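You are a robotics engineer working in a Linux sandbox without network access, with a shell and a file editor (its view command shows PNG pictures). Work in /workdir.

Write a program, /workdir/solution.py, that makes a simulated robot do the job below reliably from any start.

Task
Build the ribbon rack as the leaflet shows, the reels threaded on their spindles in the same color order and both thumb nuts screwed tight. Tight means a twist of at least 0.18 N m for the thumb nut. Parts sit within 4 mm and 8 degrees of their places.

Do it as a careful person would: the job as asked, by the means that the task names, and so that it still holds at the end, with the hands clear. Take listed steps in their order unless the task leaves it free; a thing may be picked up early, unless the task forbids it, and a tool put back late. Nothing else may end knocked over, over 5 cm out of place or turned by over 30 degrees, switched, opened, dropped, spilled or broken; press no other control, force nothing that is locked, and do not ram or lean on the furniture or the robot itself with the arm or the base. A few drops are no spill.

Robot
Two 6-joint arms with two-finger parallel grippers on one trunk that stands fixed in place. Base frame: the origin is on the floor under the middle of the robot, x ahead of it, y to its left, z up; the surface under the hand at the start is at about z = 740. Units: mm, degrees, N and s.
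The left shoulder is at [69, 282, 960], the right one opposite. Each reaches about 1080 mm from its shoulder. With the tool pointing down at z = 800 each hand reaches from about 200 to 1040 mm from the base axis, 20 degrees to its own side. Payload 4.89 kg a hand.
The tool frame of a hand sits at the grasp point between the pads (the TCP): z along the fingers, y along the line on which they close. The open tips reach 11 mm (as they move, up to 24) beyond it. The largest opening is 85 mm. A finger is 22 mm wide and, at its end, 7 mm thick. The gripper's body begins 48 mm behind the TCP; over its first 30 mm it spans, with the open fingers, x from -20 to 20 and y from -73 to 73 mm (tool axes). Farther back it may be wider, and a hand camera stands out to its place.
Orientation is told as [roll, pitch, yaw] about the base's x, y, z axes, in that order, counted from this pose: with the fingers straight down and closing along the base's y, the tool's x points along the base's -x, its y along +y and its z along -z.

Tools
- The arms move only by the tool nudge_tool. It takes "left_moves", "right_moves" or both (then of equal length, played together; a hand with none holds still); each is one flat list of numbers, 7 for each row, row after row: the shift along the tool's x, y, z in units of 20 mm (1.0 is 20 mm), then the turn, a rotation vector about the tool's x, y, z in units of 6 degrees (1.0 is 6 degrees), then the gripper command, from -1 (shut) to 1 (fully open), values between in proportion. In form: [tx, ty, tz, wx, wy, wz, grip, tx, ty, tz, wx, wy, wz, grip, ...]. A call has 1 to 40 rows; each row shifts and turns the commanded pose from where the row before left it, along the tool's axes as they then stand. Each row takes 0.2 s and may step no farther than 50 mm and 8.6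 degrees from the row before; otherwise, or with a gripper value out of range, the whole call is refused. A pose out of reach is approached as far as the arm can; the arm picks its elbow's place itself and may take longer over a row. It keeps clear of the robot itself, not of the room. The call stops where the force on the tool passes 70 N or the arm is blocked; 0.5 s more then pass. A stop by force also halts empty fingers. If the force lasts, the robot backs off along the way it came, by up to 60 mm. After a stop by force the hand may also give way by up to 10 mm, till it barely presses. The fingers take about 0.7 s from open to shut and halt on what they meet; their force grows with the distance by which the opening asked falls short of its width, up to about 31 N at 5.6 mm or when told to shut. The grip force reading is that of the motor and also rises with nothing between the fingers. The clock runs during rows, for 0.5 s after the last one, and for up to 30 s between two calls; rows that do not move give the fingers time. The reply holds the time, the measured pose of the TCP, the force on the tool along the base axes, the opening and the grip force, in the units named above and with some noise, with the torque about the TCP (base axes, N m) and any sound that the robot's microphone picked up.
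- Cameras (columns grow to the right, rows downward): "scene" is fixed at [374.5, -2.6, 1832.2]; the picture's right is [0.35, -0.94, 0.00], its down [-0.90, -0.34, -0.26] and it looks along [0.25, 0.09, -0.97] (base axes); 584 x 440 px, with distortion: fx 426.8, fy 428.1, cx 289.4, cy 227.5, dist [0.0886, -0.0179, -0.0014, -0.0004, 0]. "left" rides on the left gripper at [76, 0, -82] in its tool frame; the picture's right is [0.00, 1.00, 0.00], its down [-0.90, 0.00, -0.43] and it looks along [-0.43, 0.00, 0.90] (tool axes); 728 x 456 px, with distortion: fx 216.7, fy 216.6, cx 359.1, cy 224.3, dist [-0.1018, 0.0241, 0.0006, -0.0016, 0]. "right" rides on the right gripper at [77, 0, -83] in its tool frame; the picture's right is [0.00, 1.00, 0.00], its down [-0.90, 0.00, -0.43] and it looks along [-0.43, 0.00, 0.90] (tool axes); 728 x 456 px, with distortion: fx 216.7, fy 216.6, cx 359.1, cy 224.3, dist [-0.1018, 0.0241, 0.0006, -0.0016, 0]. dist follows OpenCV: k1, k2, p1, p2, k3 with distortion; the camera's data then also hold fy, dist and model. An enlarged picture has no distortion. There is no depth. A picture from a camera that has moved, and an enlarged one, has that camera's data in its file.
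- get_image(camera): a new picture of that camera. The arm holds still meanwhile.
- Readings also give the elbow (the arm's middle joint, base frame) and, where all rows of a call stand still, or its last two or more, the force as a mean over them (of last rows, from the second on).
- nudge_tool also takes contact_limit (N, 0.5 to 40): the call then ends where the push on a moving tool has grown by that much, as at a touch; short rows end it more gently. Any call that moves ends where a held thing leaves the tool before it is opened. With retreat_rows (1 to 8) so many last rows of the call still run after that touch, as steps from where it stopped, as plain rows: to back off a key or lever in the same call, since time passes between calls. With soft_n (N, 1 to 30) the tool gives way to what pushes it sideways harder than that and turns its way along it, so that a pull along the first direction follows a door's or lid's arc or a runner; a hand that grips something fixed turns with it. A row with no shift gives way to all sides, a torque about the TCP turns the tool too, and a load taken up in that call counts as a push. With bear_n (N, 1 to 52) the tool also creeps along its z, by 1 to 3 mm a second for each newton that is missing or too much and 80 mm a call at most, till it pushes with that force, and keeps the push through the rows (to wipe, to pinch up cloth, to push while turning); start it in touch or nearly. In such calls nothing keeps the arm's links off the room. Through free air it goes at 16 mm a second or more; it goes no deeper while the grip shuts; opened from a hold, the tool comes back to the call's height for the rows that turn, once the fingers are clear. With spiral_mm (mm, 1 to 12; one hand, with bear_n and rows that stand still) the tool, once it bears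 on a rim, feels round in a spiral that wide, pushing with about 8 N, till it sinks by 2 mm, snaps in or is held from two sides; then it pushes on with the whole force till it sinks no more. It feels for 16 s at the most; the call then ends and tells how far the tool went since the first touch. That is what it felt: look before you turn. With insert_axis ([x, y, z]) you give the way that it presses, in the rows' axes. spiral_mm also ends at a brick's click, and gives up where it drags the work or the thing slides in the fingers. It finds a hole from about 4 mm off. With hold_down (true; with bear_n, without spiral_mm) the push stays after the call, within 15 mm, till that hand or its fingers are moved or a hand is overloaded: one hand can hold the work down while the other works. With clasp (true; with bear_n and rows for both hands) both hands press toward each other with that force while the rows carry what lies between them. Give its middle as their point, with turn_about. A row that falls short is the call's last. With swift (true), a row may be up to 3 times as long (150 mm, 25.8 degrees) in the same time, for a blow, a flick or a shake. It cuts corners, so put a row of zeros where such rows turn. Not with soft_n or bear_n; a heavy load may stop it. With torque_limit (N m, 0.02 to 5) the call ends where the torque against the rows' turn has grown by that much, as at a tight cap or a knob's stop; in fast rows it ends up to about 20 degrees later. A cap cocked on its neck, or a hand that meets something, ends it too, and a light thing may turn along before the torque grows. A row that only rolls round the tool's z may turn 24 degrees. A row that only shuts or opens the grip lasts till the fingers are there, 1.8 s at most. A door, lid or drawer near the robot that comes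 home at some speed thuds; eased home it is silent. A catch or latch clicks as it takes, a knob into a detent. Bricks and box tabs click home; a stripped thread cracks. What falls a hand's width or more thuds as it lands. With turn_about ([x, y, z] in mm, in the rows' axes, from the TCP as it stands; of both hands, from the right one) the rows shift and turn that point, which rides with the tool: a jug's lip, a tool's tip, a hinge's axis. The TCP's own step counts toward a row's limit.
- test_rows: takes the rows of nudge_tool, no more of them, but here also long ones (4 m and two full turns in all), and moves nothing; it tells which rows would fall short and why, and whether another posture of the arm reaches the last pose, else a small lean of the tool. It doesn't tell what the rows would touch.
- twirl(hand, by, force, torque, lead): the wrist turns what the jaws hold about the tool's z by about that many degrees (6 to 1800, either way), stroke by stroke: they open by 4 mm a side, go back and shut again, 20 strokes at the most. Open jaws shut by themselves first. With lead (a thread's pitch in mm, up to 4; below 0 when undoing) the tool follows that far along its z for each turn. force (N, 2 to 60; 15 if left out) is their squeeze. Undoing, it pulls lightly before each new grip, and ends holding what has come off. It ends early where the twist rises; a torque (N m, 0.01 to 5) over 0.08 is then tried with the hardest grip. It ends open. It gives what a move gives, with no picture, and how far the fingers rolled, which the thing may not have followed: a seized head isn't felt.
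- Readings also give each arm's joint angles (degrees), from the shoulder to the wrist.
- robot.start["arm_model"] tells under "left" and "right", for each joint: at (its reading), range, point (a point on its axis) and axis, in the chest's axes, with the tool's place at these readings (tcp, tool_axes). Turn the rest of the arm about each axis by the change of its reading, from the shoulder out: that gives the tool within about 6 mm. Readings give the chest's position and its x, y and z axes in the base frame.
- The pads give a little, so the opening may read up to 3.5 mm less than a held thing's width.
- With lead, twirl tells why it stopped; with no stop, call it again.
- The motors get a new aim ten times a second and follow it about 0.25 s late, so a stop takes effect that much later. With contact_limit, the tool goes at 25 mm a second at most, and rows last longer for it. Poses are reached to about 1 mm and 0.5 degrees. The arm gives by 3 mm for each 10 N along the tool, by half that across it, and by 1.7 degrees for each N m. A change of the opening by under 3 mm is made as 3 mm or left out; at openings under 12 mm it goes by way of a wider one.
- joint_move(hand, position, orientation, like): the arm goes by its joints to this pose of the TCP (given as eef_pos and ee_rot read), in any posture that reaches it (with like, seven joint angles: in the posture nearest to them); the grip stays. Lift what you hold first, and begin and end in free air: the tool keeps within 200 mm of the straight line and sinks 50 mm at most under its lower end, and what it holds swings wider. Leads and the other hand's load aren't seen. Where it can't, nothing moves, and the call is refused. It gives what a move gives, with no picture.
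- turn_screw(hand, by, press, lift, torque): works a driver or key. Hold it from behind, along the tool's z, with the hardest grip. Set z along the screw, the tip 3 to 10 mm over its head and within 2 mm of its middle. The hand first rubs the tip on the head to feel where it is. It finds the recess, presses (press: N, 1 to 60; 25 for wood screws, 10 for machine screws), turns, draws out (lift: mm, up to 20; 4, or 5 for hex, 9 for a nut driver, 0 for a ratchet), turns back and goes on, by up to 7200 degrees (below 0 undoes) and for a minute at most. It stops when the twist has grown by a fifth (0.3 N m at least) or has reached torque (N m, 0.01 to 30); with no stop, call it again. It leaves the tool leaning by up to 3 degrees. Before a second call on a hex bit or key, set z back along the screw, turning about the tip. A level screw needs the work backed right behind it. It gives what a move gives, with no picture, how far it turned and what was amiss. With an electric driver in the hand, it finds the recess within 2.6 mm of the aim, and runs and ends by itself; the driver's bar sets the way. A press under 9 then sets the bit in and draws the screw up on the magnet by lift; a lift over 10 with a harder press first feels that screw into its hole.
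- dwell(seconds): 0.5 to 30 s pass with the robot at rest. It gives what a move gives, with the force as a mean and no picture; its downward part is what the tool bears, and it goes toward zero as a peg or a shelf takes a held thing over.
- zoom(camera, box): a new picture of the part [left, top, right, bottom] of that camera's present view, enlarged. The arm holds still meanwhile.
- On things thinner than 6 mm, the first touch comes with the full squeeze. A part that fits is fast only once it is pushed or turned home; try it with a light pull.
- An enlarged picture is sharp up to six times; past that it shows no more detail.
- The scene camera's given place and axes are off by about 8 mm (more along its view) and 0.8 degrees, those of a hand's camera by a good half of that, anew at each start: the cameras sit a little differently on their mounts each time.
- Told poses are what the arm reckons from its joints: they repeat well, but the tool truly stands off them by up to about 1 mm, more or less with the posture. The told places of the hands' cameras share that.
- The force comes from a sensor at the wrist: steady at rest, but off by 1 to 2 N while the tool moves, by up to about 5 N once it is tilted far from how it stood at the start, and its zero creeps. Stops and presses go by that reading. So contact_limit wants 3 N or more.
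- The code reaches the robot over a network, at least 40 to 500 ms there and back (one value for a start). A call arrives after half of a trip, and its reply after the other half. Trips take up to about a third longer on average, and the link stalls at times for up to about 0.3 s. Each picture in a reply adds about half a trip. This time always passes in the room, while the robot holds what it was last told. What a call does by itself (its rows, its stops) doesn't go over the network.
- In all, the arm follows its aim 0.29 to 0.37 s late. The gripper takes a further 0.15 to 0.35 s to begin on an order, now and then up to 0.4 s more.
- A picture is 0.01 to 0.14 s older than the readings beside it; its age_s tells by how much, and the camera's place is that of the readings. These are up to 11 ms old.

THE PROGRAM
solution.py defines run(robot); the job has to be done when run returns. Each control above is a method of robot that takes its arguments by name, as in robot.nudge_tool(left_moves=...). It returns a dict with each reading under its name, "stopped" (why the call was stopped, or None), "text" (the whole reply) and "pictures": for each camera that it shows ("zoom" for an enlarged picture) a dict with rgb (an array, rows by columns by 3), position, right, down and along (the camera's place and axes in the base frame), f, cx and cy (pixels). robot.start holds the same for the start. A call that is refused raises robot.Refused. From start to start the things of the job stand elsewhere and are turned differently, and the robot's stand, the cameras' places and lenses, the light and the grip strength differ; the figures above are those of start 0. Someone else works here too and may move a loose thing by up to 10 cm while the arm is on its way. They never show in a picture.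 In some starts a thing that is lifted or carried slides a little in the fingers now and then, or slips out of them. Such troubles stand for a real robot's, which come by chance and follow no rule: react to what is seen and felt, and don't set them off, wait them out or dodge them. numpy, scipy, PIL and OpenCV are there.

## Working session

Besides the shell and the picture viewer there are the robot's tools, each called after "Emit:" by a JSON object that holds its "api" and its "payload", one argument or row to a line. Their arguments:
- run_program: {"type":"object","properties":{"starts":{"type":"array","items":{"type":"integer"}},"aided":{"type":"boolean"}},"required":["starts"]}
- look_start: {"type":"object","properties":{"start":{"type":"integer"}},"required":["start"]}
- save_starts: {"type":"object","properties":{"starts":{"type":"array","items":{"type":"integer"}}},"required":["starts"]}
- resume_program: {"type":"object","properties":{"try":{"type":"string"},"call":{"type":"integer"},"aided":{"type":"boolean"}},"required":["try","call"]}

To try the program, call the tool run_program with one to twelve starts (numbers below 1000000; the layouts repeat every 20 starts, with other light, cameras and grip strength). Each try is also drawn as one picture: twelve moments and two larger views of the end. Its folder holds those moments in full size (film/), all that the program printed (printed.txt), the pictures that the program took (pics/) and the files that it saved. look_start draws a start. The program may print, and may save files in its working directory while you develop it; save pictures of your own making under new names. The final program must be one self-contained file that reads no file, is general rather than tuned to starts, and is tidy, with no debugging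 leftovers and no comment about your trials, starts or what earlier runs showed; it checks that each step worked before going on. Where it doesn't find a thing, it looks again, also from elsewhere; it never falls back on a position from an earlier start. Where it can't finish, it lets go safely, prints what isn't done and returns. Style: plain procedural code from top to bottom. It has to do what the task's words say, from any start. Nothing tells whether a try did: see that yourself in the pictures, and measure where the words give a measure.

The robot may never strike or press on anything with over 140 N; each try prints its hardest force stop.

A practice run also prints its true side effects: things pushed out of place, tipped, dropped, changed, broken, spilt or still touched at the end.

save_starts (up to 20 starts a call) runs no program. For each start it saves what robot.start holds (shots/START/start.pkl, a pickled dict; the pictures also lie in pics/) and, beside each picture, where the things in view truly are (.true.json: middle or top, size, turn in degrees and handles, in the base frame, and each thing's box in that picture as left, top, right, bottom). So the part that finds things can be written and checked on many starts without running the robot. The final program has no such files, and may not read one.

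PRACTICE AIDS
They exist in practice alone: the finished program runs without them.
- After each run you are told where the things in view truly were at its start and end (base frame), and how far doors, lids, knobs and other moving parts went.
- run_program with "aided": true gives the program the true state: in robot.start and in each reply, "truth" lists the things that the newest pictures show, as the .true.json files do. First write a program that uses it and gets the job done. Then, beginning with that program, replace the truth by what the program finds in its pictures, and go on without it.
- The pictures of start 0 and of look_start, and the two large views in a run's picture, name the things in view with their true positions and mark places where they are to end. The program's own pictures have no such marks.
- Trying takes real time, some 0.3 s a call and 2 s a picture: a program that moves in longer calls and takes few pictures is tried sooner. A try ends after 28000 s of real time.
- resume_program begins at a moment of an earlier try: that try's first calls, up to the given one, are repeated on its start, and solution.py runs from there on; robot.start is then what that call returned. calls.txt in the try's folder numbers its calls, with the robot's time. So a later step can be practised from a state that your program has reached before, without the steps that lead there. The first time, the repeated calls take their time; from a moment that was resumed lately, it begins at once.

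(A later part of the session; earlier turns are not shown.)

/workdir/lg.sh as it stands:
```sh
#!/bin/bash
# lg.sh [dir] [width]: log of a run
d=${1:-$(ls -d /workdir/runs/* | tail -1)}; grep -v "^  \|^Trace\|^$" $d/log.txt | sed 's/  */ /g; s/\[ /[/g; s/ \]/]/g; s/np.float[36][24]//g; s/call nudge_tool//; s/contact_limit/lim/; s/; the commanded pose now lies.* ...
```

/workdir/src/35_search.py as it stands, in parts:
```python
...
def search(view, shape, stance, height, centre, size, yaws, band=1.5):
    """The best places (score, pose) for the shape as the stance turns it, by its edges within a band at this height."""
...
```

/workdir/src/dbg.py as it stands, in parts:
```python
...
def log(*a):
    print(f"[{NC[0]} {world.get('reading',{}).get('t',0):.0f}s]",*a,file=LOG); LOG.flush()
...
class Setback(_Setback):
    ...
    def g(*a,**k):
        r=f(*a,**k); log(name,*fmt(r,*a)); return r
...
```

```bash
cd /workdir && ./lg.sh runs/043_start265 230 | awk '/STEP 7|step 7/{p=1} p' | head -90; cat src/dbg.py
```

```text
[424 888s] === step 7 fit_nut ('right',)
[428 893s] examine left nut@742,221,762 t0 0.88 -> ('nut@742,222,762 t0 0.96', 1.0)
[428 893s] choose_grip 24 [-0. 0. 15.09 0. -0. 0.] room 8
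[432 901s]  left {'lim': 6} [741.1, 222.0, 777.0] F [0.1, -0.7, -0.2] gap 34.8 | 
[434 904s] pick left nut@742,222,762 t0 0.86 [741.58 222.42 761.77 -0.01 -0.04 0.] gap 26.1 share 0.93
[436 909s] find_base [735.55 -49.75 769.79 0. 0. -0.49] 0.95
[440 914s] sight_part stud [0.66 0.01 0.01 0. 0. 0.] 0.96
[441 916s] LAG right 2.6 [430. -408.86 987.42 0. -0. 0.] [428. -407.2 987.5 -0.2 -0.4 -0.3]
[444 920s] measure_held left nut [0.4 0.1 -15.16 0.01 -0.04 -0.01] 0.96
[444 920s] line_up left err [-0.6 -0.03 0.34] [-0.28 -0.11 0.08]
[445 923s]  left {'lim': 3} [748.3, -118.8, 868.1] F [-0.4, -0.5, -0.2] gap 26.1 | row 10: touch
[445 923s] lower high 0.14
[446 928s]  left {'bear_n': 3} [749.3, -119.5, 863.3] F [-1.5, 0.2, 0.2] gap 25.5 | 
[446 928s] SETBACK the nut does not sink onto the stud
[452 940s] measure_held left nut [1.53 -0.53 -11.36 -0.09 0.52 -0.05] 0.99
[454 947s] LAG left 2.6 [792.94 -50.35 951.39 -0. -0. -0.49] [793.1 -51. 952.4 -0.3 0.8 -0.3]
[455 948s] LAG left 2.6 [792.94 -50.35 951.39 -0. -0. -0.49] [793.2 -51. 952.6 -0.3 0.8 -0.3]
[459 954s] LAG left 10.6 [768.08 -21.35 951.38 -0. -0. -16.57] [768.4 -26.9 960.4 -1.18 -0.44 -16.01]
[460 956s] LAG left 9.8 [768.08 -21.35 951.38 -0. -0. -16.57] [768.4 -26.4 959.8 -1.28 -0.43 -16.11]
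[460 956s] SETBACK the left hand did not get there: it presses on something
[462 962s] LAG left 5.9 [581.54 285.3 882.91 0.04 -0.55 0.] [585.1 287.2 878.6 0.4 -1.2 -0.3]
[463 963s] LAG left 5.8 [581.54 285.3 882.91 0.04 -0.55 0.] [585.1 287.2 878.7 0.4 -1.2 -0.3]
[465 971s]  left {'lim': 5} [582.2, 284.6, 777.0] F [-0.4, -0.8, -2.0] gap 24.9 | row 29: touch
[467 975s] put_down left
[471 980s] examine left nut@583,285,761 t0 1.00 -> None
[474 992s] LAG right 2.8 [584.54 170.72 883.47 23.76 -2.75 42.85] [587. 171.3 884.6 23.56 -2.93 42.58]
[475 994s] LAG right 2.8 [584.54 170.72 883.47 23.76 -2.75 42.85] [587.1 171. 884.6 23.56 -2.93 42.58]
[479 998s] examine right nut@528,182,761 t0 0.63 -> ('nut@523,183,756 t38 0.90', 0.91)
[479 998s] choose_grip 24 [-0. -0. 15.09 0. -0. 90.] room 8
[483 1009s]  right {'lim': 6} [512.7, 183.0, 768.4] F [1.3, 1.1, -2.4] gap 34.8 | 
[485 1013s] pick right nut@523,183,756 t38 0.80 [522.67 182.91 756.05 29.85 -30.09 -86.38] gap 25.5 share 0.95
[490 1022s] find_base [716.71 -22.98 769.9 0. 0. -10.69] 0.94
[494 1027s] sight_part stud [0.08 0.06 -0. -0.04 0. -0.] 0.15
[494 1027s] SETBACK the right side is not seen in its place
[499 1036s] measure_held right nut [-0.09 0.19 -14.35 -0.03 1.53 -0.04] 0.98
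[502 1043s] find_base [716.66 -23.19 770.18 0. 0. -10.75] 0.96
[506 1048s] sight_part stud [-0.17 -0.17 -0. 0.01 -0. -0.] 0.14
[506 1048s] SETBACK the right side is not seen in its place
[509 1060s]  right {'lim': 5} [586.9, -213.8, 777.8] F [0.1, -0.4, 0.3] gap 25.5 | row 30: touch
[511 1063s] put_down right
[515 1069s] examine right nut@587,-213,761 t0 1.00 -> ('nut@587,-213,762 t0 0.96', 0.98)
[515 1069s] choose_grip 24 [-0. -0. 15.09 0. -0. 15.] room 8
[519 1077s]  right {'lim': 6} [587.5, -212.9, 777.1] F [0.1, -0.5, 0.1] gap 35.7 | 
[521 1080s] pick right nut@587,-213,762 t0 0.86 [587.49 -213.26 761.71 0.04 -0.01 0.] gap 25.2 share 0.93
[523 1085s] find_base [716.79 -23.28 770.08 0. 0. -10.75] 0.96
[527 1090s] sight_part stud [-0.06 -0.05 0. -0.02 0. 0.] 0.15
[527 1090s] SETBACK the right side is not seen in its place
[532 1098s] measure_held right nut [-0.79 0.3 -13.75 -0.04 0.85 -0.03] 0.99
[535 1105s] find_base [716.82 -23.03 770.05 0. 0. -10.78] 0.98
[539 1111s] sight_part stud [-0.11 -0.11 0. -0. 0. -0.] 0.13
[539 1111s] SETBACK the right side is not seen in its place
[542 1122s]  right {'lim': 5} [586.5, -213.4, 777.5] F [-0.5, -0.1, 0.6] gap 25.2 | row 30: touch
[544 1126s] put_down right
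[548 1132s] examine right nut@587,-213,761 t0 1.00 -> ('nut@587,-213,762 t0 0.95', 0.97)
[548 1132s] choose_grip 24 [-0. -0. 15.09 0. -0. 15.] room 8
[552 1140s]  right {'lim': 6} [586.4, -213.0, 776.7] F [-0.1, -0.8, 0.6] gap 35.1 | 
[554 1143s] pick right nut@587,-213,762 t0 0.85 [586.57 -213.17 761.94 0.01 0.02 0.] gap 25.2 share 0.93
[556 1148s] find_base [716.87 -22.93 770. 0. 0. -10.77] 0.96
[560 1153s] sight_part stud [-0.25 -0.25 -0. 0.02 -0. -0.] 0.13
[560 1153s] SETBACK the right side is not seen in its place
[565 1161s] measure_held right nut [-0.53 0.01 -13.5 -0.11 0.61 -0.04] 0.98
[568 1168s] find_base [716.76 -23.13 770.02 0. 0. -10.76] 0.98
[572 1174s] sight_part stud [0.07 0.07 -0. -0.03 0. 0.] 0.12
[572 1174s] SETBACK the right side is not seen in its place
[575 1186s]  right {'lim': 5} [588.2, -211.8, 776.7] F [-0.5, -0.2, 0.7] gap 25.2 | row 30: touch
[577 1189s] put_down right
[581 1195s] examine right nut@587,-213,761 t0 1.00 -> ('nut@589,-212,761 t0 0.96', 0.98)
[581 1195s] choose_grip 24 [-0. -0. 15.09 0. -0. 15.] room 8
[585 1203s]  right {'lim': 6} [588.1, -211.4, 777.2] F [-0.9, -0.9, 0.1] gap 35.1 | 
[587 1206s] pick right nut@589,-212,761 t0 0.86 [588.65 -211.61 761.42 0.03 0.02 0.] gap 25.2 share 0.93
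[589 1211s] find_base [716.76 -23.03 770.04 0. 0. -10.74] 0.96
[593 1216s] sight_part stud [-0.19 -0.19 -0. 0.01 -0. 0.] 0.14
[593 1216s] SETBACK the right side is not seen in its place
[598 1224s] measure_held right nut [0.24 0.25 -13.7 0.24 1.07 -0.03] 0.99
[601 1232s] find_base [716.65 -22.96 770.13 0. 0. -10.69] 0.93
[605 1237s] sight_part stud [-0.32 -0.32 -0. 0.04 -0. 0.] 0.15
[605 1237s] SETBACK the right side is not seen in its place
[608 1249s]  right {'lim': 5} [585.4, -214.5, 777.3] F [-0.5, -0.2, -0.2] gap 25.2 | row 30: touch
[610 1252s] put_down right
[614 1258s] examine right nut@587,-213,761 t0 1.00 -> ('nut@587,-214,762 t0 0.95', 0.97)
[614 1258s] choose_grip 24 [-0. -0. 15.09 0. -0. 15.] room 8
[618 1267s]  right {'lim': 6} [586.7, -213.8, 777.5] F [-0.3, -0.3, 0.0] gap 35.1 | 
[620 1270s]  right {} [586.8, -213.8, 807.2] F [-1.1, -0.2, -0.2] gap 0.0 | row 6: the held thing left the tool
[620 1270s] SETBACK the nut slipped out of the right hand
[624 1279s] real time 962.9918222427368

# ======== debug wrappers (development only)
import pickle, sys, time, traceback
np.set_printoptions(precision=2,suppress=True,linewidth=200)
LOG=open('log.txt','w'); META=[]; NC=[0]; T0=time.time()
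def log(*a):
    print(f"[{NC[0]} {world.get('reading',{}).get('t',0):.0f}s]",*a,file=LOG); LOG.flush()
def P6(T): return np.r_[T[:3,3],turn_of(T)]
_command=command
def command(name,**k):
    NC[0]+=1
    if NC[0]>LIMIT or NS[0]>MAXSET: raise RuntimeError('dev limit')
    r=_command(name,**k)
    if name not in('zoom','get_image','dwell'):
        extra=[l for l in r['text'].split('\n') if not l.startswith(('t:','left_','right_','chest','left joints','right joints'))]
        h=k.get('hand') or ('left' if 'left_moves' in k else 'right')
        opts={a:b for a,b in k.items() if not a.endswith('_moves')}
        if (extra or r.get('stopped') or opts) and h+'_eef_pos' in r: log('  call',name,h,opts,r[h+'_eef_pos'],'F',r[h+'_ft_force'],'M',r[h+'_moment'],'gap',r[h+'_finger_gap'],'|',' / '.join(extra).replace('the force on the tool changed by as much as was asked','touch').replace('; the commanded pose is now the measured one','')[:400])
    return r
_make_view=make_view
def make_view(hand,picture):
    v=_make_view(hand,picture); v['n']=NC[0]
    META.append(('view',NC[0],{k:x for k,x in v.items() if k not in('image','blockers')},read_gap(hand)))
    return v
_fit=fit
def fit(views,shape,pose,*a,**k):
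    P,s=_fit(views,shape,pose,*a,**k)
    name=[n for n,x in SHAPES.items() if x is shape]
    META.append(('fit',[v['n'] for v in views],name[0] if name else shape,pose,P,s,a))
    return P,s
_run=run
def run(robot):
    try: _run(robot)
    except Exception:
        log(traceback.format_exc()); print(traceback.format_exc()[-100:])
    finally:
        log('real time',time.time()-T0); checkpoint('end')
        pickle.dump(META,open('meta.pkl','wb'))
        pickle.dump(slim(world),open('world.pkl','wb'))
LIMIT=1200; MAXSET=12; NS=[0]; RESUME=None; STOP=None; SKIP=(); CK=[-1]
_begin=begin
def begin(robot):
    if RESUME: world['robot']=robot
    else: _begin(robot)
def slim(x):
    if isinstance(x,dict): return {k:(v[:,:,:0] if k=='image' else slim(v)) for k,v in x.items() if k not in('robot','pictures')}
    if isinstance(x,list): return [slim(v) for v in x]
    return x
def checkpoint(name):
    w=slim(world); w['NC']=NC[0]; w['things']=[dict(t,views=[]) for t in w['things']]
    pickle.dump(w,open(f'ck{name}.pkl','wb'))
_persist=persist
def persist(step,*a):
    CK[0]+=1; k=CK[0]
    if step.__name__ in('back_off','clear_away'): return _persist(step,*a)
    if RESUME and k==0:
        w=pickle.load(open(f'/workdir/{RESUME[0]}/ck{RESUME[1]}.pkl','rb')); NC[0]=w.pop('NC'); world.update(w)
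        for t in world['things']: t.setdefault('views',[]); t.setdefault('reels',{})
        for n,(a,b,c) in world['built'].items():
            if a=='side': b[2,3]=54
        world.setdefault('fence',world['base'][1,3]-ELBOW_ROOM); world.setdefault('offered',{}); world.update(blocked=[],tried=[],fallen=[])
        if len(RESUME)>2:
            world['reading']=world['robot'].start; world['aim']={h:read_pose(h) for h in HANDS}; world['opening']={h:85. for h in HANDS}; NC[0]=RESUME[2]
            for k_,x,y in RESUME[3:]: world['things'].append({'kind':k_,'pose':frame((x,y,760)),'views':[],'score':1.0,'reels':{},'misfit':None})
    if (RESUME and k<RESUME[1]) or k in SKIP or (STOP and k>=STOP): return None
    log('=== step',k,step.__name__,a); checkpoint(k)
    return _persist(step,*a)
_Setback=Setback
class Setback(_Setback):
    def __init__(s,m,weight=1): log('SETBACK',m); NS[0]+=1+7*('was found' in m); super().__init__(m,weight)
def wrap(name,fmt):
    f=globals()[name]
    def g(*a,**k):
        r=f(*a,**k); log(name,*fmt(r,*a)); return r
    g.__name__=name; globals()[name]=g
_lag=lag
def lag(hand):
    r=_lag(hand)
    if r>2.5 and world.get('lagn')!=NC[0]: world['lagn']=NC[0]; log('LAG',hand,round(r,1),P6(world['aim'][hand]@spin(y=180)),P6(read_pose(hand)@spin(y=180)))
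    return r
_fit_held=fit_held
def fit_held(views,part,pose,*a):
    r=_fit_held(views,part,pose,*a)
    META.append(('fit',[v['n'] for v in views],part['kind'],pose,r[1],r[0],a[:2],r[2]))
    return r
def lastshare(): return round(float([m for m in META if m[0]=='fit'][-1][5]),2)
def th(t): return f"{t['kind']}{'/'+min(t['misfit'],key=t['misfit'].get) if t.get('misfit') else ''}@{t['pose'][0,3]:.0f},{t['pose'][1,3]:.0f},{t['pose'][2,3]:.0f} t{np.degrees(np.arccos(min(1,t['pose'][2,2]))):.0f} {t['score']:.2f}"
wrap('calibrate',lambda r,h,b:(h,P6(world['correction'][h]),P6(r)))
wrap('prepare',lambda r:([th(t) for t in world['things']]))
wrap('examine',lambda r,h,t:(h,th(t),'->',r and (th(r),round(float(r['share']),2),*terr(t['kind'],r['pose']),*[round(float(x),2) for x in sorted((r['misfit'] or {}).values())[:2]])))
wrap('survey',lambda r,h,s,k,*a:(h,s,[th(t) for t in world['things'] if t['kind'] in k] if len(k)==1 else ''))
wrap('passing_place',lambda r,*a:(P6(r[0]),P6(r[1]))); wrap('choose_grip',lambda r,h,t,g,o:(len(g),r[0] is not None and P6(r[0]@spin(y=180)),'room',round(r[1],1))); wrap('landed',lambda r,n:(n,r)); wrap('lay_flat',lambda r,h,t:(h,)); wrap('feel_round',lambda r,*a:(round(r,1),)); wrap('hand_over',lambda r,*a:(r,)); wrap('put_down',lambda r,h:(h,))
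wrap('pick',lambda r,h,t,*a:(h,th(t),P6(t['pose']),'gap',read_gap(h),'share',lastshare()))
wrap('measure_held',lambda r,h,*a:(h,world['held'][h]['kind'],P6(spin(y=180)@inverse(read_pose(h))@r),lastshare(),*terr(world['held'][h]['kind'],r),*[f"{c[:3]}{x:.1f}" for c,x in world['held'][h]['seen'].items()]))
wrap('line_up',lambda r,h,t,*a:(h,'err',r[:3,3]-t[:3,3],turn_of(r@inverse(t))))
wrap('lower',lambda r,*a:('high',round(r,2)))
wrap('find_base',lambda r,*a:(P6(world['base']),lastshare()))
wrap('sight_part',lambda r,h,k,pl,*a:(k,P6(inverse(pl)@inverse(world['base'])@r['pose']),round(float(r['score']),2),*terr(k,r['pose']),*[f'{x:.1f}' for x in r['reels'].values()]))

TRUTH={}; NAMES={'base':'rack base','side':'slotted side','spindle':'spindle','reel':'ribbon reel','keeper':'keeper strip','nut':'thumb nut','hoop':'guide hoop'}
MID={'base':(0,0,-11),'side':(0,0,-26.5),'spindle':(0,0,0),'reel':(0,0,-11),'keeper':(0,0,-7.75),'nut':(0,0,-7),'hoop':(0,0,-23.5)}
_command2=command
def command(name,**k):
    r=_command2(name,**k)
    if r.get('truth') is not None and r.get('pictures'): TRUTH['now']=r['truth']; META.append(('truth',NC[0],r['truth']))
    return r
def terr(kind,pose):
    t=TRUTH.get('now') or []
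    if kind=='stud': return ()
    if isinstance(t,dict): t=t.get('things') or [x for v in t.values() for x in (v['things'] if isinstance(v,dict) else v)]
    c=[apply(pose,MID[kind])-x['centre'] for x in t if x['name']==NAMES[kind]]
    return ('TE',str(min(c,key=np.linalg.norm).round(1))) if c else ()

DROP={}; DR={}; SEED=0
_play=play; _rows_for=rows_for
def rows_for(hand,poses):
    r=_rows_for(hand,poses)
    if DR.pop('now',None):
        x=r[hand+'_moves']; g=min(1,(read_gap(hand)+14)/42.5-1)
        for k in range(max(0,len(poses)-3),len(poses)): x[7*k+6]=g
    return r
def play(hand,poses,**o):
    part=world['held'][hand]
    if DROP and part and not o and len(poses)>3 and part['kind'] in DROP:
        rng=DR.setdefault('rng',np.random.default_rng(int(abs(world['base'][0,3])*1000)+SEED))
        p,lo,hi=DROP[part['kind']]; key=(part['kind'],CK[0],len(threaded()) if part['kind']=='reel' else 0)
        if key not in DR: DR[key]=rng.integers(lo,hi) if rng.random()<p else 1e9
        k=DR[key]; DR[key]-=len(poses)
        if k<len(poses):
            DR[key]=1e9; k=int(min(max(k,0)+4,40)); DR['now']=1; log('FORCED DROP',part['kind'],list(part['reels']))
            gap,part['gap']=part['gap'],0; _play(hand,poses[:k]); part['gap']=gap
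            log('  dropped at',read_pose(hand)[:3,3]-world['base'][:3,3]); _play(hand,[world['aim'][hand]]); _play(hand,[world['aim'][hand]]*3)
    return _play(hand,poses,**o)
```

```bash
cd /workdir && grep -n "^\[44[0-9] \|^\[45[0-9] " runs/043_start265/log.txt | cut -c1-420; sed -n 440,462p runs/043_start265/calls.txt | cut -c1-300; ls runs/043_start265 | head -30
```

```text
191:[440 914s] sight_part stud [0.66 0.01 0.01 0.   0.   0.  ] 0.96
192:[441 916s] LAG right 2.6 [ 430.   -408.86  987.42    0.     -0.      0.  ] [ 428.  -407.2  987.5   -0.2   -0.4   -0.3]
193:[444 920s] measure_held left nut [  0.4    0.1  -15.16   0.01  -0.04  -0.01] 0.96
194:[444 920s] line_up left err [-0.6  -0.03  0.34] [-0.28 -0.11  0.08]
195:[445 923s]   call nudge_tool left {'contact_limit': 3} [748.3, -118.8, 868.1] F [-0.4, -0.5, -0.2] M [0.06, -0.03, 0.02] gap 26.1 | stopped in row 10 (left hand): touch; the commanded pose now lies on the row's line, as far along as the tool got
196:[445 923s] lower high 0.14
197:[446 928s]   call nudge_tool left {'bear_n': 3} [749.3, -119.5, 863.3] F [-1.5, 0.2, 0.2] M [0.17, 0.02, 0.0] gap 25.5 | 
198:[446 928s] SETBACK the nut does not sink onto the stud
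199:[452 940s] measure_held left nut [  1.53  -0.53 -11.36  -0.09   0.52  -0.05] 0.99
200:[454 947s] LAG left 2.6 [792.94 -50.35 951.39  -0.    -0.    -0.49] [793.1 -51.  952.4  -0.3   0.8  -0.3]
201:[455 948s] LAG left 2.6 [792.94 -50.35 951.39  -0.    -0.    -0.49] [793.2 -51.  952.6  -0.3   0.8  -0.3]
202:[459 954s] LAG left 10.6 [768.08 -21.35 951.38  -0.    -0.   -16.57] [768.4  -26.9  960.4   -1.18  -0.44 -16.01]
440 914.3 s zoom
441 916.1 s nudge_tool
442 918.5 s nudge_tool
443 920.1 s nudge_tool
444 920.4 s zoom
445 923.4 s nudge_tool
446 927.9 s nudge_tool
447 929.3 s nudge_tool
448 931.1 s nudge_tool
449 936.0 s nudge_tool
450 939.6 s nudge_tool
451 939.9 s zoom
452 940.2 s zoom
453 943.4 s nudge_tool
454 946.6 s nudge_tool
455 948.3 s dwell
456 949.7 s nudge_tool
457 950.0 s zoom
458 950.4 s get_image
459 953.8 s nudge_tool
460 955.5 s dwell
461 956.6 s nudge_tool
462 961.5 s nudge_tool
calls.txt
ck0.pkl
ck1.pkl
ck2.pkl
ck3.pkl
ck4.pkl
ck5.pkl
ck6.pkl
ck7.pkl
ckend.pkl
film
film.png
log.txt
meta.pkl
pics
printed.txt
solution.py
world.pkl
```

```bash
cd /workdir && ./lg.sh runs/043_start259 230 | awk '/step 7/{p=1} p' | head -100
```

```text
[435 938s] === step 7 fit_nut ('right',)
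[439 944s] examine left nut@388,259,762 t0 0.69 -> ('nut@387,259,762 t0 0.94', 1.0)
[439 944s] choose_grip 24 [-0. 0. 15.09 0. -0. 0.] room 8
[443 953s]  left {'lim': 6} [387.2, 259.2, 777.3] F [-0.6, -0.1, -0.2] gap 34.6 | 
[445 957s] pick left nut@387,259,762 t0 0.84 [386.76 259.05 762. 0. 0.01 0.] gap 25.1 share 0.93
[447 962s] find_base [584.79 -48.68 769.73 0. 0. -0.26] 0.98
[451 968s] sight_part stud [1.15 -0.65 0.01 0.1 0. 0.] 0.94
[456 977s] measure_held left nut [-1.94 0.29 -15.78 0.11 0.25 -0.01] 0.98
[458 980s] measure_held left nut [-2.05 0.11 -15.86 0.19 0.28 -0.02] 1.0
[458 980s] line_up left err [0. 0.03 0.09] [0.2 -0.03 0.04]
[459 982s]  left {'lim': 3} [600.6, -119.5, 875.0] F [-0.1, -0.3, 0.4] gap 25.1 | row 4: touch
[459 982s] lower high 6.39
[460 1000s]  left {'bear_n': 4, 'spiral_mm': 2.5, 'insert_axis': [0.0034906514152238544, -0.0, 0.9999939076577904]} [598.7, -118.3, 869.8] F [3.1, -1.1, 3.4] gap 25.1 | the left tool went since the first touch: [-2.1, 1.4, -5.0]
[460 1000s] feel_round 5.2
[461 1004s]  left {'bear_n': 3} [596.5, -114.6, 867.4] F [5.0, -2.3, 2.5] gap 25.7 | 
[462 1012s]  left {'bear_n': 3} [594.9, -119.2, 866.6] F [5.1, 0.1, 2.7] gap 25.1 | 
[465 1078s] call twirl left {'hand': 'left', 'by': 1800, 'torque': 0.25, 'lead': 1.0} [596.8, -119.2, 862.2] F [-0.3, 0.1, -0.3] gap 38.3 | fingers rolled: 920.0 / strokes: 6
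[467 1143s] call twirl left {'hand': 'left', 'by': 1800, 'torque': 0.25, 'lead': 1.0} [596.5, -117.8, 863.1] F [0.2, -0.1, -0.4] gap 38.3 | fingers rolled: 900.0 / strokes: 6
[469 1169s] call twirl left {'hand': 'left', 'by': 1800, 'torque': 0.25, 'lead': 1.0} [596.9, -119.1, 864.3] F [-0.1, 0.4, -0.6] gap 38.9 | fingers rolled: 105.0 / strokes: 3 / stopped: the twist at the wrist rose to the torque as
[474 1177s] sight_part nut [-2.41 0.52 0.04 0.77 -0.23 -0.] 0.96
[474 1177s] === step 8 fit_nut ('left',)
[475 1182s] LAG left 2.6 [430. 390. 987.54 0. -0. 0.] [427.8 388.7 987.4 -0.2 -0. 0.]
[480 1190s] examine right nut@378,-192,758 t9 0.60 -> None
[484 1201s] examine right nut@373,-192,756 t48 0.84 -> ('nut@373,-192,756 t46 0.84', 0.91)
[484 1201s] choose_grip 30 [-0. 16.84 5.48 -50.54 50.54 79.33] room 8
[488 1214s]  right {'lim': 6} [381.5, -190.6, 773.5] F [2.6, -0.9, 5.3] gap 35.3 | 
[490 1218s] pick right nut@373,-192,756 t46 0.74 [373.38 -191.62 756.05 36.43 -35.29 -82.98] gap 25.1 share 0.96
[492 1229s]  right {'lim': 5} [455.0, -239.2, 776.7] F [0.8, -0.5, 1.6] gap 25.1 | row 30: touch
[494 1232s] put_down right
[494 1232s] lay_flat right
[498 1239s] examine right nut@440,-239,763 t25 1.00 -> ('nut@446,-239,762 t0 0.96', 1.0)
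[498 1239s] choose_grip 24 [-0. 0. 15.09 0. -0. 0.] room 8
[502 1248s]  right {'lim': 6} [446.8, -238.2, 777.0] F [0.0, 0.4, -0.3] gap 35.3 | 
[504 1252s] pick right nut@446,-239,762 t0 0.86 [446.38 -238.77 761.88 -0.02 0.03 0.] gap 25.1 share 0.88
[506 1257s] find_base [583.56 -49.47 769.95 0. 0. -0.71] 0.99
[510 1262s] sight_part stud [-0.39 0.04 0.01 -0.01 0. 0.] 0.9
[513 1268s] measure_held right nut [-0.2 0.53 -14.62 -0.07 0.09 -0.04] 0.97
[515 1271s] measure_held right nut [-0.1 0.12 -14.85 -0.07 0.12 -0.05] 0.96
[515 1271s] line_up right err [-0.49 -0.53 -0.21] [-0.03 0.13 0.06]
[516 1274s]  right {'lim': 3} [597.4, 18.6, 868.3] F [0.1, -0.2, -0.5] gap 25.1 | row 8: touch
[516 1274s] lower high 0.49
[517 1278s]  right {'bear_n': 3} [597.1, 18.7, 863.7] F [-0.9, 0.2, -0.5] gap 25.7 | 
[517 1278s] SETBACK the nut does not sink onto the stud
[523 1291s] measure_held right nut [-0.34 0.41 -10.9 -0.11 -3.11 0.02] 0.99
[526 1299s] find_base [583.57 -49.36 769.95 0. 0. -0.64] 0.99
[530 1305s] sight_part stud [-0.54 0.09 0.01 0.02 -0. 0.] 0.83
[533 1310s] measure_held right nut [-0.28 0.82 -10.63 -0.11 -3.18 0.02] 1.0
[533 1310s] line_up right err [-0.05 0.62 0.54] [-0.05 -0.12 -0.04]
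[534 1314s]  right {'lim': 3} [598.7, 19.8, 864.0] F [-0.1, -0.4, -0.2] gap 25.1 | row 10: touch
[534 1314s] lower high 0.44
[535 1318s]  right {'bear_n': 3} [596.9, 20.4, 859.3] F [0.1, -0.7, 2.0] gap 25.7 | 
[535 1318s] SETBACK the nut does not sink onto the stud
[539 1335s]  right {'lim': 5} [455.2, -239.0, 772.3] F [0.9, 0.6, 0.2] gap 25.7 | row 31: touch
[541 1338s] put_down right
[545 1344s] examine right nut@454,-239,762 t0 1.00 -> ('nut@454,-238,762 t0 0.95', 0.99)
[545 1344s] choose_grip 24 [-0. 0. 15.09 0. -0. 0.] room 8
[549 1353s]  right {'lim': 6} [454.3, -237.5, 776.4] F [-0.2, 0.0, -0.5] gap 35.6 | 
[551 1357s] pick right nut@454,-238,762 t0 0.85 [454.17 -238. 761.72 -0.03 -0. 0.] gap 26.1 share 0.9
[553 1362s] find_base [583.41 -49.19 769.88 0. 0. -0.61] 0.96
[557 1367s] sight_part stud [0.24 -0.17 0.02 0.04 0. 0.] 0.93
[560 1373s] measure_held right nut [0.06 0.61 -14.27 0.01 0.19 0.02] 0.96
[562 1376s] measure_held right nut [-0.23 0.59 -14.3 0.06 0.21 0.03] 0.96
[562 1376s] line_up right err [-0.16 -0.16 0.1] [-0.01 0.12 -0.06]
[563 1379s]  right {'lim': 3} [597.8, 19.0, 867.8] F [-0.2, 0.2, -0.3] gap 26.1 | row 8: touch
[563 1379s] lower high 0.6
[564 1383s]  right {'bear_n': 3} [598.0, 19.7, 863.0] F [-0.5, -0.1, 2.3] gap 26.1 | 
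[564 1383s] SETBACK the nut does not sink onto the stud
[568 1396s] LAG left 3.3 [528.19 101.43 1031.57 -49.92 7.49 -3.49] [525.5 100.6 1033.3 -50.34 7.4 -3.81]
[569 1398s] LAG left 3.3 [528.19 101.43 1031.57 -49.92 7.49 -3.49] [525.5 100.6 1033.3 -50.44 7.4 -3.8]
[572 1400s] measure_held right nut [-2.7 -0.04 -9.44 0.05 -16.04 0.05] 0.95
[577 1412s] LAG right 3.5 [569.33 -75.69 951.38 0. -0. 29.09] [568. -73.4 953.7 0.34 -0.12 29.2]
[578 1414s] LAG right 3.2 [569.33 -75.69 951.38 0. -0. 29.09] [568.3 -73.4 953.3 -0.07 -0.12 29.1]
[580 1415s] find_base [520.56 -104.3 769.9 0. 0. 28.5] 0.77
[581 1418s] LAG right 2.8 [550.28 46.99 908.56 -1.24 4.9 28.49] [550.6 45.7 906.1 -1.38 4.65 28.29]
[582 1420s] LAG right 2.7 [550.28 46.99 908.56 -1.24 4.9 28.49] [550.7 45.6 906.3 -1.48 4.63 28.3]
[586 1424s] sight_part stud [0. 0. 0. 0. 0. 0.] 0.0
[586 1424s] SETBACK the left side is not seen in its place
[589 1437s]  right {'lim': 5} [396.4, -295.1, 775.2] F [0.7, 0.2, 0.6] gap 25.1 | row 29: touch
[590 1439s]  right {} [396.3, -295.1, 775.2] F [0.3, 0.4, 0.1] gap 35.3 | heard: thud
[591 1441s] put_down right
[596 1448s] examine right nut@391,-294,762 t0 1.00 -> None
[598 1460s] survey right (-90, -400) ['nut@467,-311,762 t0 0.51']
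[600 1468s] survey right (-90, -200) ['nut@462,-148,783 t90 0.60', 'nut@462,-229,755 t92 0.53', 'nut@472,-293,762 t0 0.53', 'nut@433,-260,755 t89 0.52', 'nut@580,-9,845 t39 0.50']
[604 1486s] survey left (-90, 0) ['nut@438,138,752 t90 0.62', 'nut@462,-148,783 t90 0.60', 'nut@462,-229,755 t92 0.53', 'nut@472,-293,762 t0 0.53', 'nut@433,-260,755 t89 0.52', 'nut@506,-121,828 t180 0.51', 'nut@580,-9,845 t39 0.5
[606 1499s] survey left (-90, 200) ['nut@481,-106,835 t27 0.69', 'nut@438,138,752 t90 0.62', 'nut@520,-166,839 t40 0.61', 'nut@462,-148,783 t90 0.60', 'nut@462,-229,755 t92 0.53', 'nut@472,-293,762 t0 0.53', 'nut@433,-260,755 t89 
[612 1517s] examine right nut@481,-106,835 t27 0.69 -> None
[614 1528s] survey left (-90, 400) ['nut@438,138,752 t90 0.62', 'nut@520,-166,839 t40 0.61', 'nut@462,-148,783 t90 0.60', 'nut@431,114,753 t90 0.58', 'nut@462,-229,755 t92 0.53', 'nut@472,-293,762 t0 0.53', 'nut@433,-260,755 t89 0
[616 1537s] survey right (110, -400) ['nut@438,138,752 t90 0.62', 'nut@520,-166,839 t40 0.61', 'nut@462,-148,783 t90 0.60', 'nut@431,114,753 t90 0.58', 'nut@462,-229,755 t92 0.53', 'nut@472,-293,762 t0 0.53', 'nut@433,-260,755 t89
[618 1545s] survey right (110, -200) ['nut@438,138,752 t90 0.62', 'nut@520,-166,839 t40 0.61', 'nut@462,-148,783 t90 0.60', 'nut@431,114,753 t90 0.58', 'nut@442,-161,757 t97 0.58', 'nut@621,-157,833 t90 0.55', 'nut@462,-229,755 t9
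[622 1564s] survey left (110, 0) ['nut@438,138,752 t90 0.62', 'nut@520,-166,839 t40 0.61', 'nut@462,-148,783 t90 0.60', 'nut@431,114,753 t90 0.58', 'nut@442,-161,757 t97 0.58', 'nut@621,-157,833 t90 0.55', 'nut@877,-114,753 t90 0.
[624 1577s] survey left (110, 200) ['nut@844,60,761 t90 0.69', 'nut@438,138,752 t90 0.62', 'nut@520,-166,839 t40 0.61', 'nut@462,-148,783 t90 0.60', 'nut@507,-106,835 t21 0.59', 'nut@431,114,753 t90 0.58', 'nut@442,-161,757 t97 0.
[626 1589s] survey left (110, 400) ['nut@844,60,761 t90 0.69', 'nut@438,138,752 t90 0.62', 'nut@520,-166,839 t40 0.61', 'nut@462,-148,783 t90 0.60', 'nut@507,-106,835 t21 0.59', 'nut@431,114,753 t90 0.58', 'nut@442,-161,757 t97 0.
[628 1595s] survey right (-200, -400) ['nut@844,60,761 t90 0.69', 'nut@438,138,752 t90 0.62', 'nut@520,-166,839 t40 0.61', 'nut@462,-148,783 t90 0.60', 'nut@507,-106,835 t21 0.59', 'nut@431,114,753 t90 0.58', 'nut@442,-161,757 t97
[630 1603s] survey right (-200, -200) ['nut@844,60,761 t90 0.69', 'nut@438,138,752 t90 0.62', 'nut@520,-166,839 t40 0.61', 'nut@535,15,840 t37 0.60', 'nut@462,-148,783 t90 0.60', 'nut@507,-106,835 t21 0.59', 'nut@431,114,753 t90 0
[634 1620s] survey left (-200, 0) ['nut@844,60,761 t90 0.69', 'nut@438,138,752 t90 0.62', 'nut@520,-166,839 t40 0.61', 'nut@535,15,840 t37 0.60', 'nut@462,-148,783 t90 0.60', 'nut@507,-106,835 t21 0.59', 'nut@431,114,753 t90 0.58'
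[636 1631s] survey left (-200, 200) ['nut@844,60,761 t90 0.69', 'nut@438,138,752 t90 0.62', 'nut@520,-166,839 t40 0.61', 'nut@535,15,840 t37 0.60', 'nut@462,-148,783 t90 0.60', 'nut@507,-106,835 t21 0.59', 'nut@431,114,753 t90 0.5
[638 1642s] survey left (-200, 400) ['nut@844,60,761 t90 0.69', 'nut@438,138,752 t90 0.62', 'nut@520,-166,839 t40 0.61', 'nut@535,15,840 t37 0.60', 'nut@462,-148,783 t90 0.60', 'nut@442,66,753 t90 0.59', 'nut@507,-106,835 t21 0.59
[640 1649s] survey left (0, 520) ['nut@844,60,761 t90 0.69', 'nut@438,138,752 t90 0.62', 'nut@520,-166,839 t40 0.61', 'nut@535,15,840 t37 0.60', 'nut@462,-148,783 t90 0.60', 'nut@442,66,753 t90 0.59', 'nut@507,-106,835 t21 0.59', 
[645 1660s] examine right nut@520,-166,839 t40 0.61 -> None
[651 1683s] examine left nut@535,15,840 t37 0.60 -> None
```

```bash
cd /workdir && cat > nutstat.py <<'E'
import sys,re,glob
for d in sorted(glob.glob('runs/0[34]*')):
    try: L=open(d+'/log.txt').read().split('\n')
    except: continue
    inn=False; out=[]
    for l in L:
        if '=== step' in l: inn='fit_nut' in l
        if not inn: continue
        m=re.search(r"measure_held (\w+) nut \[(.*?)\]",l)
        if m: g=m.group(2).split(); last=f"{m.group(1)[0]} g{g[2]}"
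        m=re.search(r"call nudge_tool (\w+) \{'contact_limit': 3\} \[(.*?)\] F \[(.*?)\]",l)
        if m: out.append(f"| {last} touch z{m.group(2).split(', ')[2]} Fz{m.group(3).split(', ')[2]}")
        m=re.search(r"lower high (\S+)",l)
        if m: out.append('h'+m.group(1))
        m=re.search(r"call nudge_tool (\w+) \{'bear_n': (\d)(.*?)\} \[(.*?)\] F \[(.*?)\]",l)
        if m: out.append(f"{'sp' if m.group(3) else 'roll'} z{m.group(4).split(', ')[2]} Fz{m.group(5).split(', ')[2]}")
        if 'SETBACK' in l: out.append('SB:'+l.split('SETBACK')[1][:30])
        m=re.search(r"fingers rolled: (\S+)",l)
        if m: out.append('tw'+m.group(1))
    if out: print(d[5:],' '.join(out).replace('| ','\n     '))
E
python3 nutstat.py | tail -110 | cut -c1-200
```

```text
031_start15 
     r g-14.97 touch z868.9 Fz0.4 h0.47 roll z865.5 Fz2.3 roll z865.0 Fz3.0 tw920.0 tw900.0 tw105.0 
     l g-15.55 touch z869.1 Fz1.9 h0.18 roll z867.3 Fz1.4 roll z866.4 Fz2.9 tw920.0 tw900.0 tw105.0
031_start208 
     r g-15.77 touch z869.0 Fz0.4 h-0.14 roll z865.8 Fz0.9 roll z865.2 Fz2.5 tw920.0 tw900.0 tw83.0 
     r g-14.18 touch z867.7 Fz0.1 h0.28 roll z865.1 Fz0.8 roll z864.1 Fz1.6 tw920.0 tw900.0 tw83.0
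031_start41 
     r g-14.73 touch z868.2 Fz1.0 h-0.09 roll z866.1 Fz4.2 roll z865.3 Fz3.8 tw920.0 tw900.0 tw102.0 
     l g-14.74 touch z869.1 Fz0.9 h0.55 roll z866.2 Fz2.0 roll z865.6 Fz1.3 tw920.0 tw900.0 tw79.0
031_start44 
     r g-14.57 touch z868.7 Fz0.7 h0.63 roll z865.4 Fz0.1 roll z864.5 Fz3.1 tw920.0 tw900.0 tw174.0 
     r g-14.99 touch z868.7 Fz0.7 h0.14 roll z865.5 Fz0.0 roll z864.3 Fz2.8 tw920.0 tw900.0 tw220.0
032_start206 SB: the nut slipped out of the ri 
     r g-15.17 touch z868.2 Fz0.8 h0.21 roll z866.1 Fz3.2 roll z865.8 Fz1.3 tw920.0 tw900.0 tw102.0 
     l g-15.21 touch z867.7 Fz0.4 h-0.02 roll z864.7 Fz2.1 roll z864.4 Fz2.8 tw920.0 tw900.0 tw102.0
033_start209 
     l g-15.66 touch z875.6 Fz-0.6 h5.98 roll z869.3 Fz2.7 roll z869.3 Fz2.3 tw920.0 tw900.0 tw104.0 SB: the nut slipped out of the le 
     l g-15.12 touch z869.8 Fz-0.4 h0.56 roll z866.8 Fz-0.4 roll z866.1 Fz2.0 tw920.0 tw900.0 tw104.0
038_start205 SB: the nut slipped out of the le SB: the fingers met something on  SB: the fingers met something on  SB: the fingers met something on  SB: the fingers met something on  SB: the fingers m
     r g-14.61 touch z865.6 Fz-0.1 h-2.05 roll z858.1 Fz2.8 SB: the nut does not sink onto th 
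     r g-13.96 touch z867.4 Fz0.4 h0.35 roll z858.7 Fz3.0 SB: the nut does not sink onto th 
     r g-14.63 touch z865.5 Fz-0.2 h-2.18 roll z858.3 Fz2.9 SB: the nut does not sink onto th
038_start213 SB: the nut slipped out of the le 
     l g-14.91 touch z868.8 Fz0.6 h0.32 roll z866.6 Fz2.7 roll z867.0 Fz2.8 tw920.0 tw900.0 tw207.0 SB: the nut slipped out of the le 
     l g-13.79 touch z868.4 Fz2.2 h1.28 roll z866.9 Fz3.0 roll z865.7 Fz2.4 tw920.0 tw900.0 tw145.0
038_start214 SB: the nut slipped out of the ri 
     r g-14.97 touch z868.2 Fz0.3 h0.25 roll z865.4 Fz0.0 roll z864.6 Fz2.2 tw920.0 tw900.0 tw103.0 SB: the fingers met something on  SB: the nut slipped out of the ri SB: no nut was found SB: the rig
039_start225 
     l g-15.04 touch z868.5 Fz0.3 h0.25 roll z864.9 Fz2.2 roll z864.3 Fz2.9 tw920.0 tw900.0 tw103.0 SB: no nut was found
039_start227 
     r g-14.56 touch z867.9 Fz0.9 h0.54 roll z865.1 Fz3.1 roll z864.6 Fz3.7 tw920.0 tw900.0 tw133.0 SB: no nut was found SB: the right hand cannot look at SB: the right hand cannot look at
039_start230 
     r g-15.09 touch z868.5 Fz1.3 h0.03 roll z866.1 Fz1.3 roll z865.5 Fz1.0 tw920.0 tw900.0 tw106.0 
     l g-14.8 touch z868.4 Fz0.6 h0.03 roll z865.6 Fz0.8 roll z864.7 Fz3.7 tw920.0 tw900.0 tw82.0
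039_start231 
     l g-15. touch z868.5 Fz1.0 h0.51 roll z865.8 Fz2.6 roll z865.2 Fz3.3 tw920.0 tw900.0 tw103.0 
     l g-14.63 touch z871.9 Fz0.7 h4.44 roll z866.7 Fz0.6 roll z866.7 Fz3.9 tw920.0 tw900.0 tw85.0
039_start232 
     l g-15.37 touch z868.7 Fz0.9 h0.33 roll z866.7 Fz0.6 roll z865.7 Fz2.4 tw920.0 tw900.0 tw81.0 
     l g-14.53 touch z868.6 Fz1.1 h0.9 roll z866.7 Fz0.2 roll z866.0 Fz3.1 tw920.0 tw900.0 tw104.0
039_start234 
     r g-15.25 touch z868.6 Fz0.5 h0.72 roll z866.1 Fz2.2 roll z865.2 Fz3.0 tw920.0 tw900.0 tw103.0 
     l g-14.44 touch z867.9 Fz1.2 h0.76 roll z866.3 Fz0.4 roll z866.0 Fz2.7 tw920.0 tw900.0 tw104.0
040_start222 SB: the fingers met something on  SB: the fingers missed the nut 
     r g-14.65 touch z867.8 Fz1.0 h0.6 roll z865.4 Fz0.7 roll z865.0 Fz1.0 tw920.0 tw900.0 tw104.0 SB: the nut cannot be passed to t SB: the nut cannot be passed to t 
     r g-14.14 touch z870.8 Fz1.1 h4.44 roll z865.2 Fz2.5 roll z864.6 Fz3.2 tw920.0 tw900.0 tw104.0
040_start233 
     l g-14.83 touch z868.5 Fz1.3 h0.97 roll z866.3 Fz3.2 roll z865.8 Fz3.2 tw920.0 tw900.0 tw102.0 
     l g-15.5 touch z868.8 Fz1.2 h0.68 roll z866.9 Fz0.6 roll z866.1 Fz3.3 tw920.0 tw900.0 tw102.0
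040_start236 
     r g-14.93 touch z868.9 Fz0.1 h-0.21 roll z865.9 Fz2.3 roll z865.1 Fz2.2 tw920.0 tw900.0 tw105.0 
     l g-14.75 touch z867.8 Fz0.6 h-0.18 roll z864.9 Fz1.9 roll z864.1 Fz2.9 tw920.0 tw900.0 tw86.0
040_start237 
     r g-15.29 touch z868.3 Fz0.3 h-0.09 roll z865.0 Fz0.4 roll z864.5 Fz0.4 tw920.0 tw900.0 tw129.0 
     l g-15.3 touch z868.7 Fz1.0 h0.39 roll z865.7 Fz1.7 roll z864.9 Fz2.5 tw920.0 tw900.0 tw100.0
040_start238 
     r g-15.23 touch z868.4 Fz-0.2 h0.01 roll z865.9 Fz0.3 roll z865.2 Fz3.1 tw920.0 tw900.0 tw83.0 
     l g-14.78 touch z868.4 Fz0.2 h0.32 roll z866.0 Fz0.3 roll z865.3 Fz0.8 tw920.0 tw900.0 tw107.0
040_start239 
     r g-15.05 touch z873.0 Fz0.5 h3.84 roll z872.9 Fz3.0 SB: the nut does not sink onto th 
     r g-13.87 touch z872.2 Fz-0.5 h4.36 roll z866.6 Fz0.7 roll z865.8 Fz4.0 tw920.0 tw900.0 tw82.0 SB: the left hand did not get the 
     l g-13.78 touch z873.9 Fz0.0 h6.85 roll z868.2 Fz2.8 roll z866.4 Fz3.8 tw920.0 tw900.0 tw105.0 SB: the left nut is not tight tw0.0 SB: the left nut is not tight tw1.0
040_start245 
     l g-14.57 touch z872.3 Fz-0.9 h3.73 roll z867.0 Fz0.3 roll z866.3 Fz2.9 tw920.0 tw900.0 tw89.0 
     l g-12.14 touch z867.9 Fz1.4 h1.99 roll z865.6 Fz0.5 roll z864.6 Fz1.4 tw920.0 tw900.0 tw106.0
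040_start247 
     r g-15.57 touch z872.3 Fz1.0 h3.9 roll z867.4 Fz2.9 roll z866.7 Fz0.1 tw920.0 tw900.0 tw103.0 
     l g-15.22 touch z868.4 Fz0.5 h0.0 roll z865.9 Fz1.2 roll z864.9 Fz2.0 tw920.0 tw900.0 tw80.0
043_start220 
     l g-14.81 touch z868.2 Fz1.4 h0.02 roll z866.1 Fz1.6 roll z865.3 Fz1.0 tw920.0 tw900.0 tw83.0 
     l g-14.63 touch z867.9 Fz1.4 h0.01 roll z865.5 Fz3.8 roll z864.9 Fz1.2 tw920.0 tw900.0 tw106.0
043_start221 
     r g-14.78 touch z868.7 Fz1.0 h0.46 roll z866.5 Fz1.1 roll z865.6 Fz1.2 tw920.0 tw900.0 tw104.0 
     l g-14.79 touch z868.6 Fz0.3 h0.47 roll z866.8 Fz3.0 roll z866.2 Fz3.4 tw920.0 tw900.0 tw80.0
043_start242 
     r g-17.84 touch z874.4 Fz-0.4 h3.73 sp z870.1 Fz3.0 roll z867.0 Fz0.1 roll z866.4 Fz2.6 tw930.0 tw900.0 tw78.0 SB: the nut is no longer where it SB: the nut is no longer where it 
     r g-15.03 touch z867.9 Fz1.1 h0.19 roll z865.3 Fz3.3 roll z864.7 Fz2.7 tw920.0 tw900.0 tw102.0
043_start253 
     l g-15.15 touch z871.5 Fz-0.8 h3.49 sp z867.7 Fz1.6 roll z864.2 Fz-0.2 roll z862.6 Fz2.2 tw920.0 tw910.0 tw102.0 
     l g-14.76 touch z868.5 Fz-0.6 h1.12 roll z863.4 Fz0.9 roll z862.7 Fz1.7 tw920.0 tw900.0 tw102.0
043_start259 
     l g-15.86 touch z875.0 Fz0.4 h6.39 sp z869.8 Fz3.4 roll z867.4 Fz2.5 roll z866.6 Fz2.7 tw920.0 tw900.0 tw105.0 
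     r g-14.85 touch z868.3 Fz-0.5 h0.49 roll z863.7 Fz-0.5 SB: the nut does not sink onto th 
     r g-10.63 touch z864.0 Fz-0.2 h0.44 roll z859.3 Fz2.0 SB: the nut does not sink onto th 
     r g-14.3 touch z867.8 Fz-0.3 h0.6 roll z863.0 Fz2.3 SB: the nut does not sink onto th SB: the left side is not seen in  SB: the nut is no longer where it SB: the left hand cannot look at  SB: no 
043_start265 
     l g-15.16 touch z868.1 Fz-0.2 h0.14 roll z863.3 Fz0.2 SB: the nut does not sink onto th SB: the left hand did not get the SB: the right side is not seen in SB: the right side is not seen in SB: t
```

```bash
cd /workdir && cat dev.py; ls runs/043_start265/pics | sed -n '1,3p;$p'; ls runs/043_start265/pics | grep -v json | awk -F_ '$1>=436 && $1<=470'; ls runs/043_start265/film
```

```text
import glob,pickle,numpy as np,cv2
src=''.join(open(f).read() for f in sorted(glob.glob('/workdir/src/[0-8]*.py')))
exec(compile(src,'src','exec'))
np.set_printoptions(precision=2,suppress=True,linewidth=170)
def tool_of(r,h):
    T=np.eye(4); T[:3,:3]=Rotation.from_euler('xyz',r[h+'_ee_rot'],degrees=True).as_matrix()@np.diag([-1.,1,-1]); T[:3,3]=r[h+'_eef_pos']; return T
def told(pic):
    T=np.eye(4); T[:3,:3]=np.stack([pic['right'],pic['down'],pic['along']],1); u,_,v=np.linalg.svd(T[:3,:3]); T[:3,:3]=u@v; T[:3,3]=pic['position']; return T
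def mkview(pic,r=None,h=None,corr=np.eye(4)):
    v=dict(image=cv2.GaussianBlur(pic['rgb'].astype(np.float32),(0,0),0.7),pose=told(pic)@corr,f=pic['f'],fy=pic.get('fy',pic['f']),cx=pic['cx'],cy=pic['cy'],dist=pic.get('dist',np.zeros(5)),blockers=[],rgb=pic['rgb'])
    if h: v['tool']=tool_of(r,h); v['blockers']=[(gripper_shape(r[h+'_finger_gap']),v['tool'])]; v['hand']=h
    return v
def load(f,corr=np.eye(4)):
    d=pickle.load(open(f,'rb')); return mkview(d['pic'],d['r'],d['hand'],corr)
def draw(view,items,sc=1,blockers=()):
    im=cv2.resize(np.clip(view['image'],0,255).astype(np.uint8)[:,:,::-1],None,fx=sc,fy=sc,interpolation=cv2.INTER_CUBIC).copy()
    for shape,pose in items:
        e=find_edges(view,shape,pose,1.0,blockers)
        if e is None: continue
        ok=np.abs(nearest(edge_errors(e,view,pose)))<np.maximum(0.5,0.8/e['scale'])
        for p,o in zip(e['pixels'],ok): cv2.circle(im,tuple(int(x) for x in ((p+.5)*sc-.5)*16),14,(0,255,0) if o else (0,0,255),-1,cv2.LINE_AA,4)
    return im
def tile(ims,cols,f='v/m.png',sc=1):
    if sc!=1: ims=[cv2.resize(i,None,fx=sc,fy=sc,interpolation=cv2.INTER_AREA) for i in ims]
    h=max(i.shape[0] for i in ims);w=max(i.shape[1] for i in ims); rows=(len(ims)+cols-1)//cols
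    M=np.zeros((rows*h,cols*w,3),np.uint8)
    for k,i in enumerate(ims): M[k//cols*h:k//cols*h+i.shape[0],k%cols*w:k%cols*w+i.shape[1]]=i
    cv2.imwrite(f,M)
def unproj(view,uv,z=None,x=None,y=None):
    d=view['pose'][:3,:3]@[(uv[0]-view['cx'])/view['f'],(uv[1]-view['cy'])/view['f'],1]; o=view['pose'][:3,3]
    k,val=(2,z) if z is not None else (0,x) if x is not None else (1,y)
    return o+d*(val-o[k])/d[k]
def six(q): return frame(q[:3],q[3:6])
C11={'left':six([1.46,2.13,-0.08,-0.42,-0.12,0]),'right':six([2.19,-3.34,-9.05,0.14,0.02,0.31])}
def ortho(view,origin,u,v,w,h,res=0.15,grid=10):
    a=(np.arange(int(w/res))*res-w/2); b=(np.arange(int(h/res))*res-h/2)
    P=np.array(origin,float)+a[None,:,None]*np.array(u)+b[:,None,None]*np.array(v)
    im=np.clip(sample(view,project(view,P)),0,255).astype(np.uint8)[:,:,::-1].copy()
    for x in np.arange(-200,200,grid):
        i=int(round((x+w/2)/res)); j=int(round((x+h/2)/res))
        if 0<=i<im.shape[1]: im[::4,i]=(0,255,0); cv2.putText(im,str(x),(i+1,10),0,0.35,(0,0,255),1)
        if 0<=j<im.shape[0]: im[j,::4]=(0,255,0); cv2.putText(im,str(x),(0,j-1),0,0.35,(0,0,255),1)
    return im
def rundir(n,s=None): return sorted(glob.glob(f'/workdir/runs/{n:03d}_*'+('' if s is None else f'start{s}')))[0]
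_meta={}
def meta(d):
    if d not in _meta: _meta[d]=pickle.load(open(d+'/meta.pkl','rb'))
    return _meta[d]
def getview(d,n):
    vs=[x for x in meta(d) if x[0]=='view' and x[1]>0]; k=[x[1] for x in vs].index(n); m=vs[k]; v=dict(m[2])
    fs=[f for f in sorted(glob.glob(f'{d}/pics/*.png'),key=lambda f:int(f.split('/')[-1].split('_')[0])) if not f.split('/')[-1].startswith('000')]
    f=fs[k+len(fs)-len(vs)]
    v['image']=cv2.GaussianBlur(cv2.imread(f)[:,:,::-1].astype(np.float32),(0,0),0.7); v['blockers']=[(gripper_shape(m[3]),v['tool'])]; v['gap']=m[3]; v['n']=n
    return v
def label(im,t): cv2.putText(im,str(t),(4,20),0,0.7,(0,0,255),2); return im
def showviews(d,ns,cols=3,sc=0.7,fits=True):
    ims=[]
    for n in ns:
        dd,n=(n if isinstance(n,tuple) else (d,n))
        v=getview(dd,n); last={}
        for x in meta(dd):
            if fits and x[0]=='fit' and n in x[1]: last[x[2]]=max(last.get(x[2],(0,)),(x[5],pieces(x[2],x[4],x[7] if len(x)>7 else {})),key=lambda t:t[0])
        ims.append(label(draw(v,[p for l in last.values() if l[0] for p in l[1]]),n))
    tile(ims,cols,sc=sc)
def fitdims(builder,p0,views,pose,free6=(),reach=1.5,it=4):
    """fit shape dims p (and pose dofs) to views"""
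    p=np.r_[p0,np.zeros(len(free6))].astype(float); n=len(p0)
    def P(p):
        s=np.zeros(6); s[list(free6)]=p[n:]; return pose@six(s)
    def cost(p,w):
        t=0;c=0
        for v in views:
            e=find_edges(v,builder(*p[:n]),P(p),reach)
            if e is None: continue
            er=nearest(edge_errors(e,v,P(p))); t+=np.exp(-(er/w)**2).sum(); c+=len(er)
        return -t/c
    from scipy.optimize import minimize
    for w in (0.7,0.35):
        r=minimize(cost,p,args=(w,),method='Nelder-Mead',options=dict(initial_simplex=np.vstack([p,p+0.4*np.eye(len(p))]),xatol=0.02,fatol=1e-3,maxfev=500)); p=r.x
    return p,-r.fun,P(p)
000_left.json
000_left.png
000_right.json
670_zoom.png
439_zoom.png
441_zoom.png
443_zoom.png
445_zoom.png
447_zoom.png
454_zoom.png
456_zoom.png
459_zoom.png
462_zoom.png
464_zoom.png
469_zoom.png
00_0s.png
01_55s.png
02_110s.png
03_154s.png
04_226s.png
05_313s.png
06_432s.png
07_600s.png
08_823s.png
09_963s.png
10_1132s.png
11_1279s.png
```

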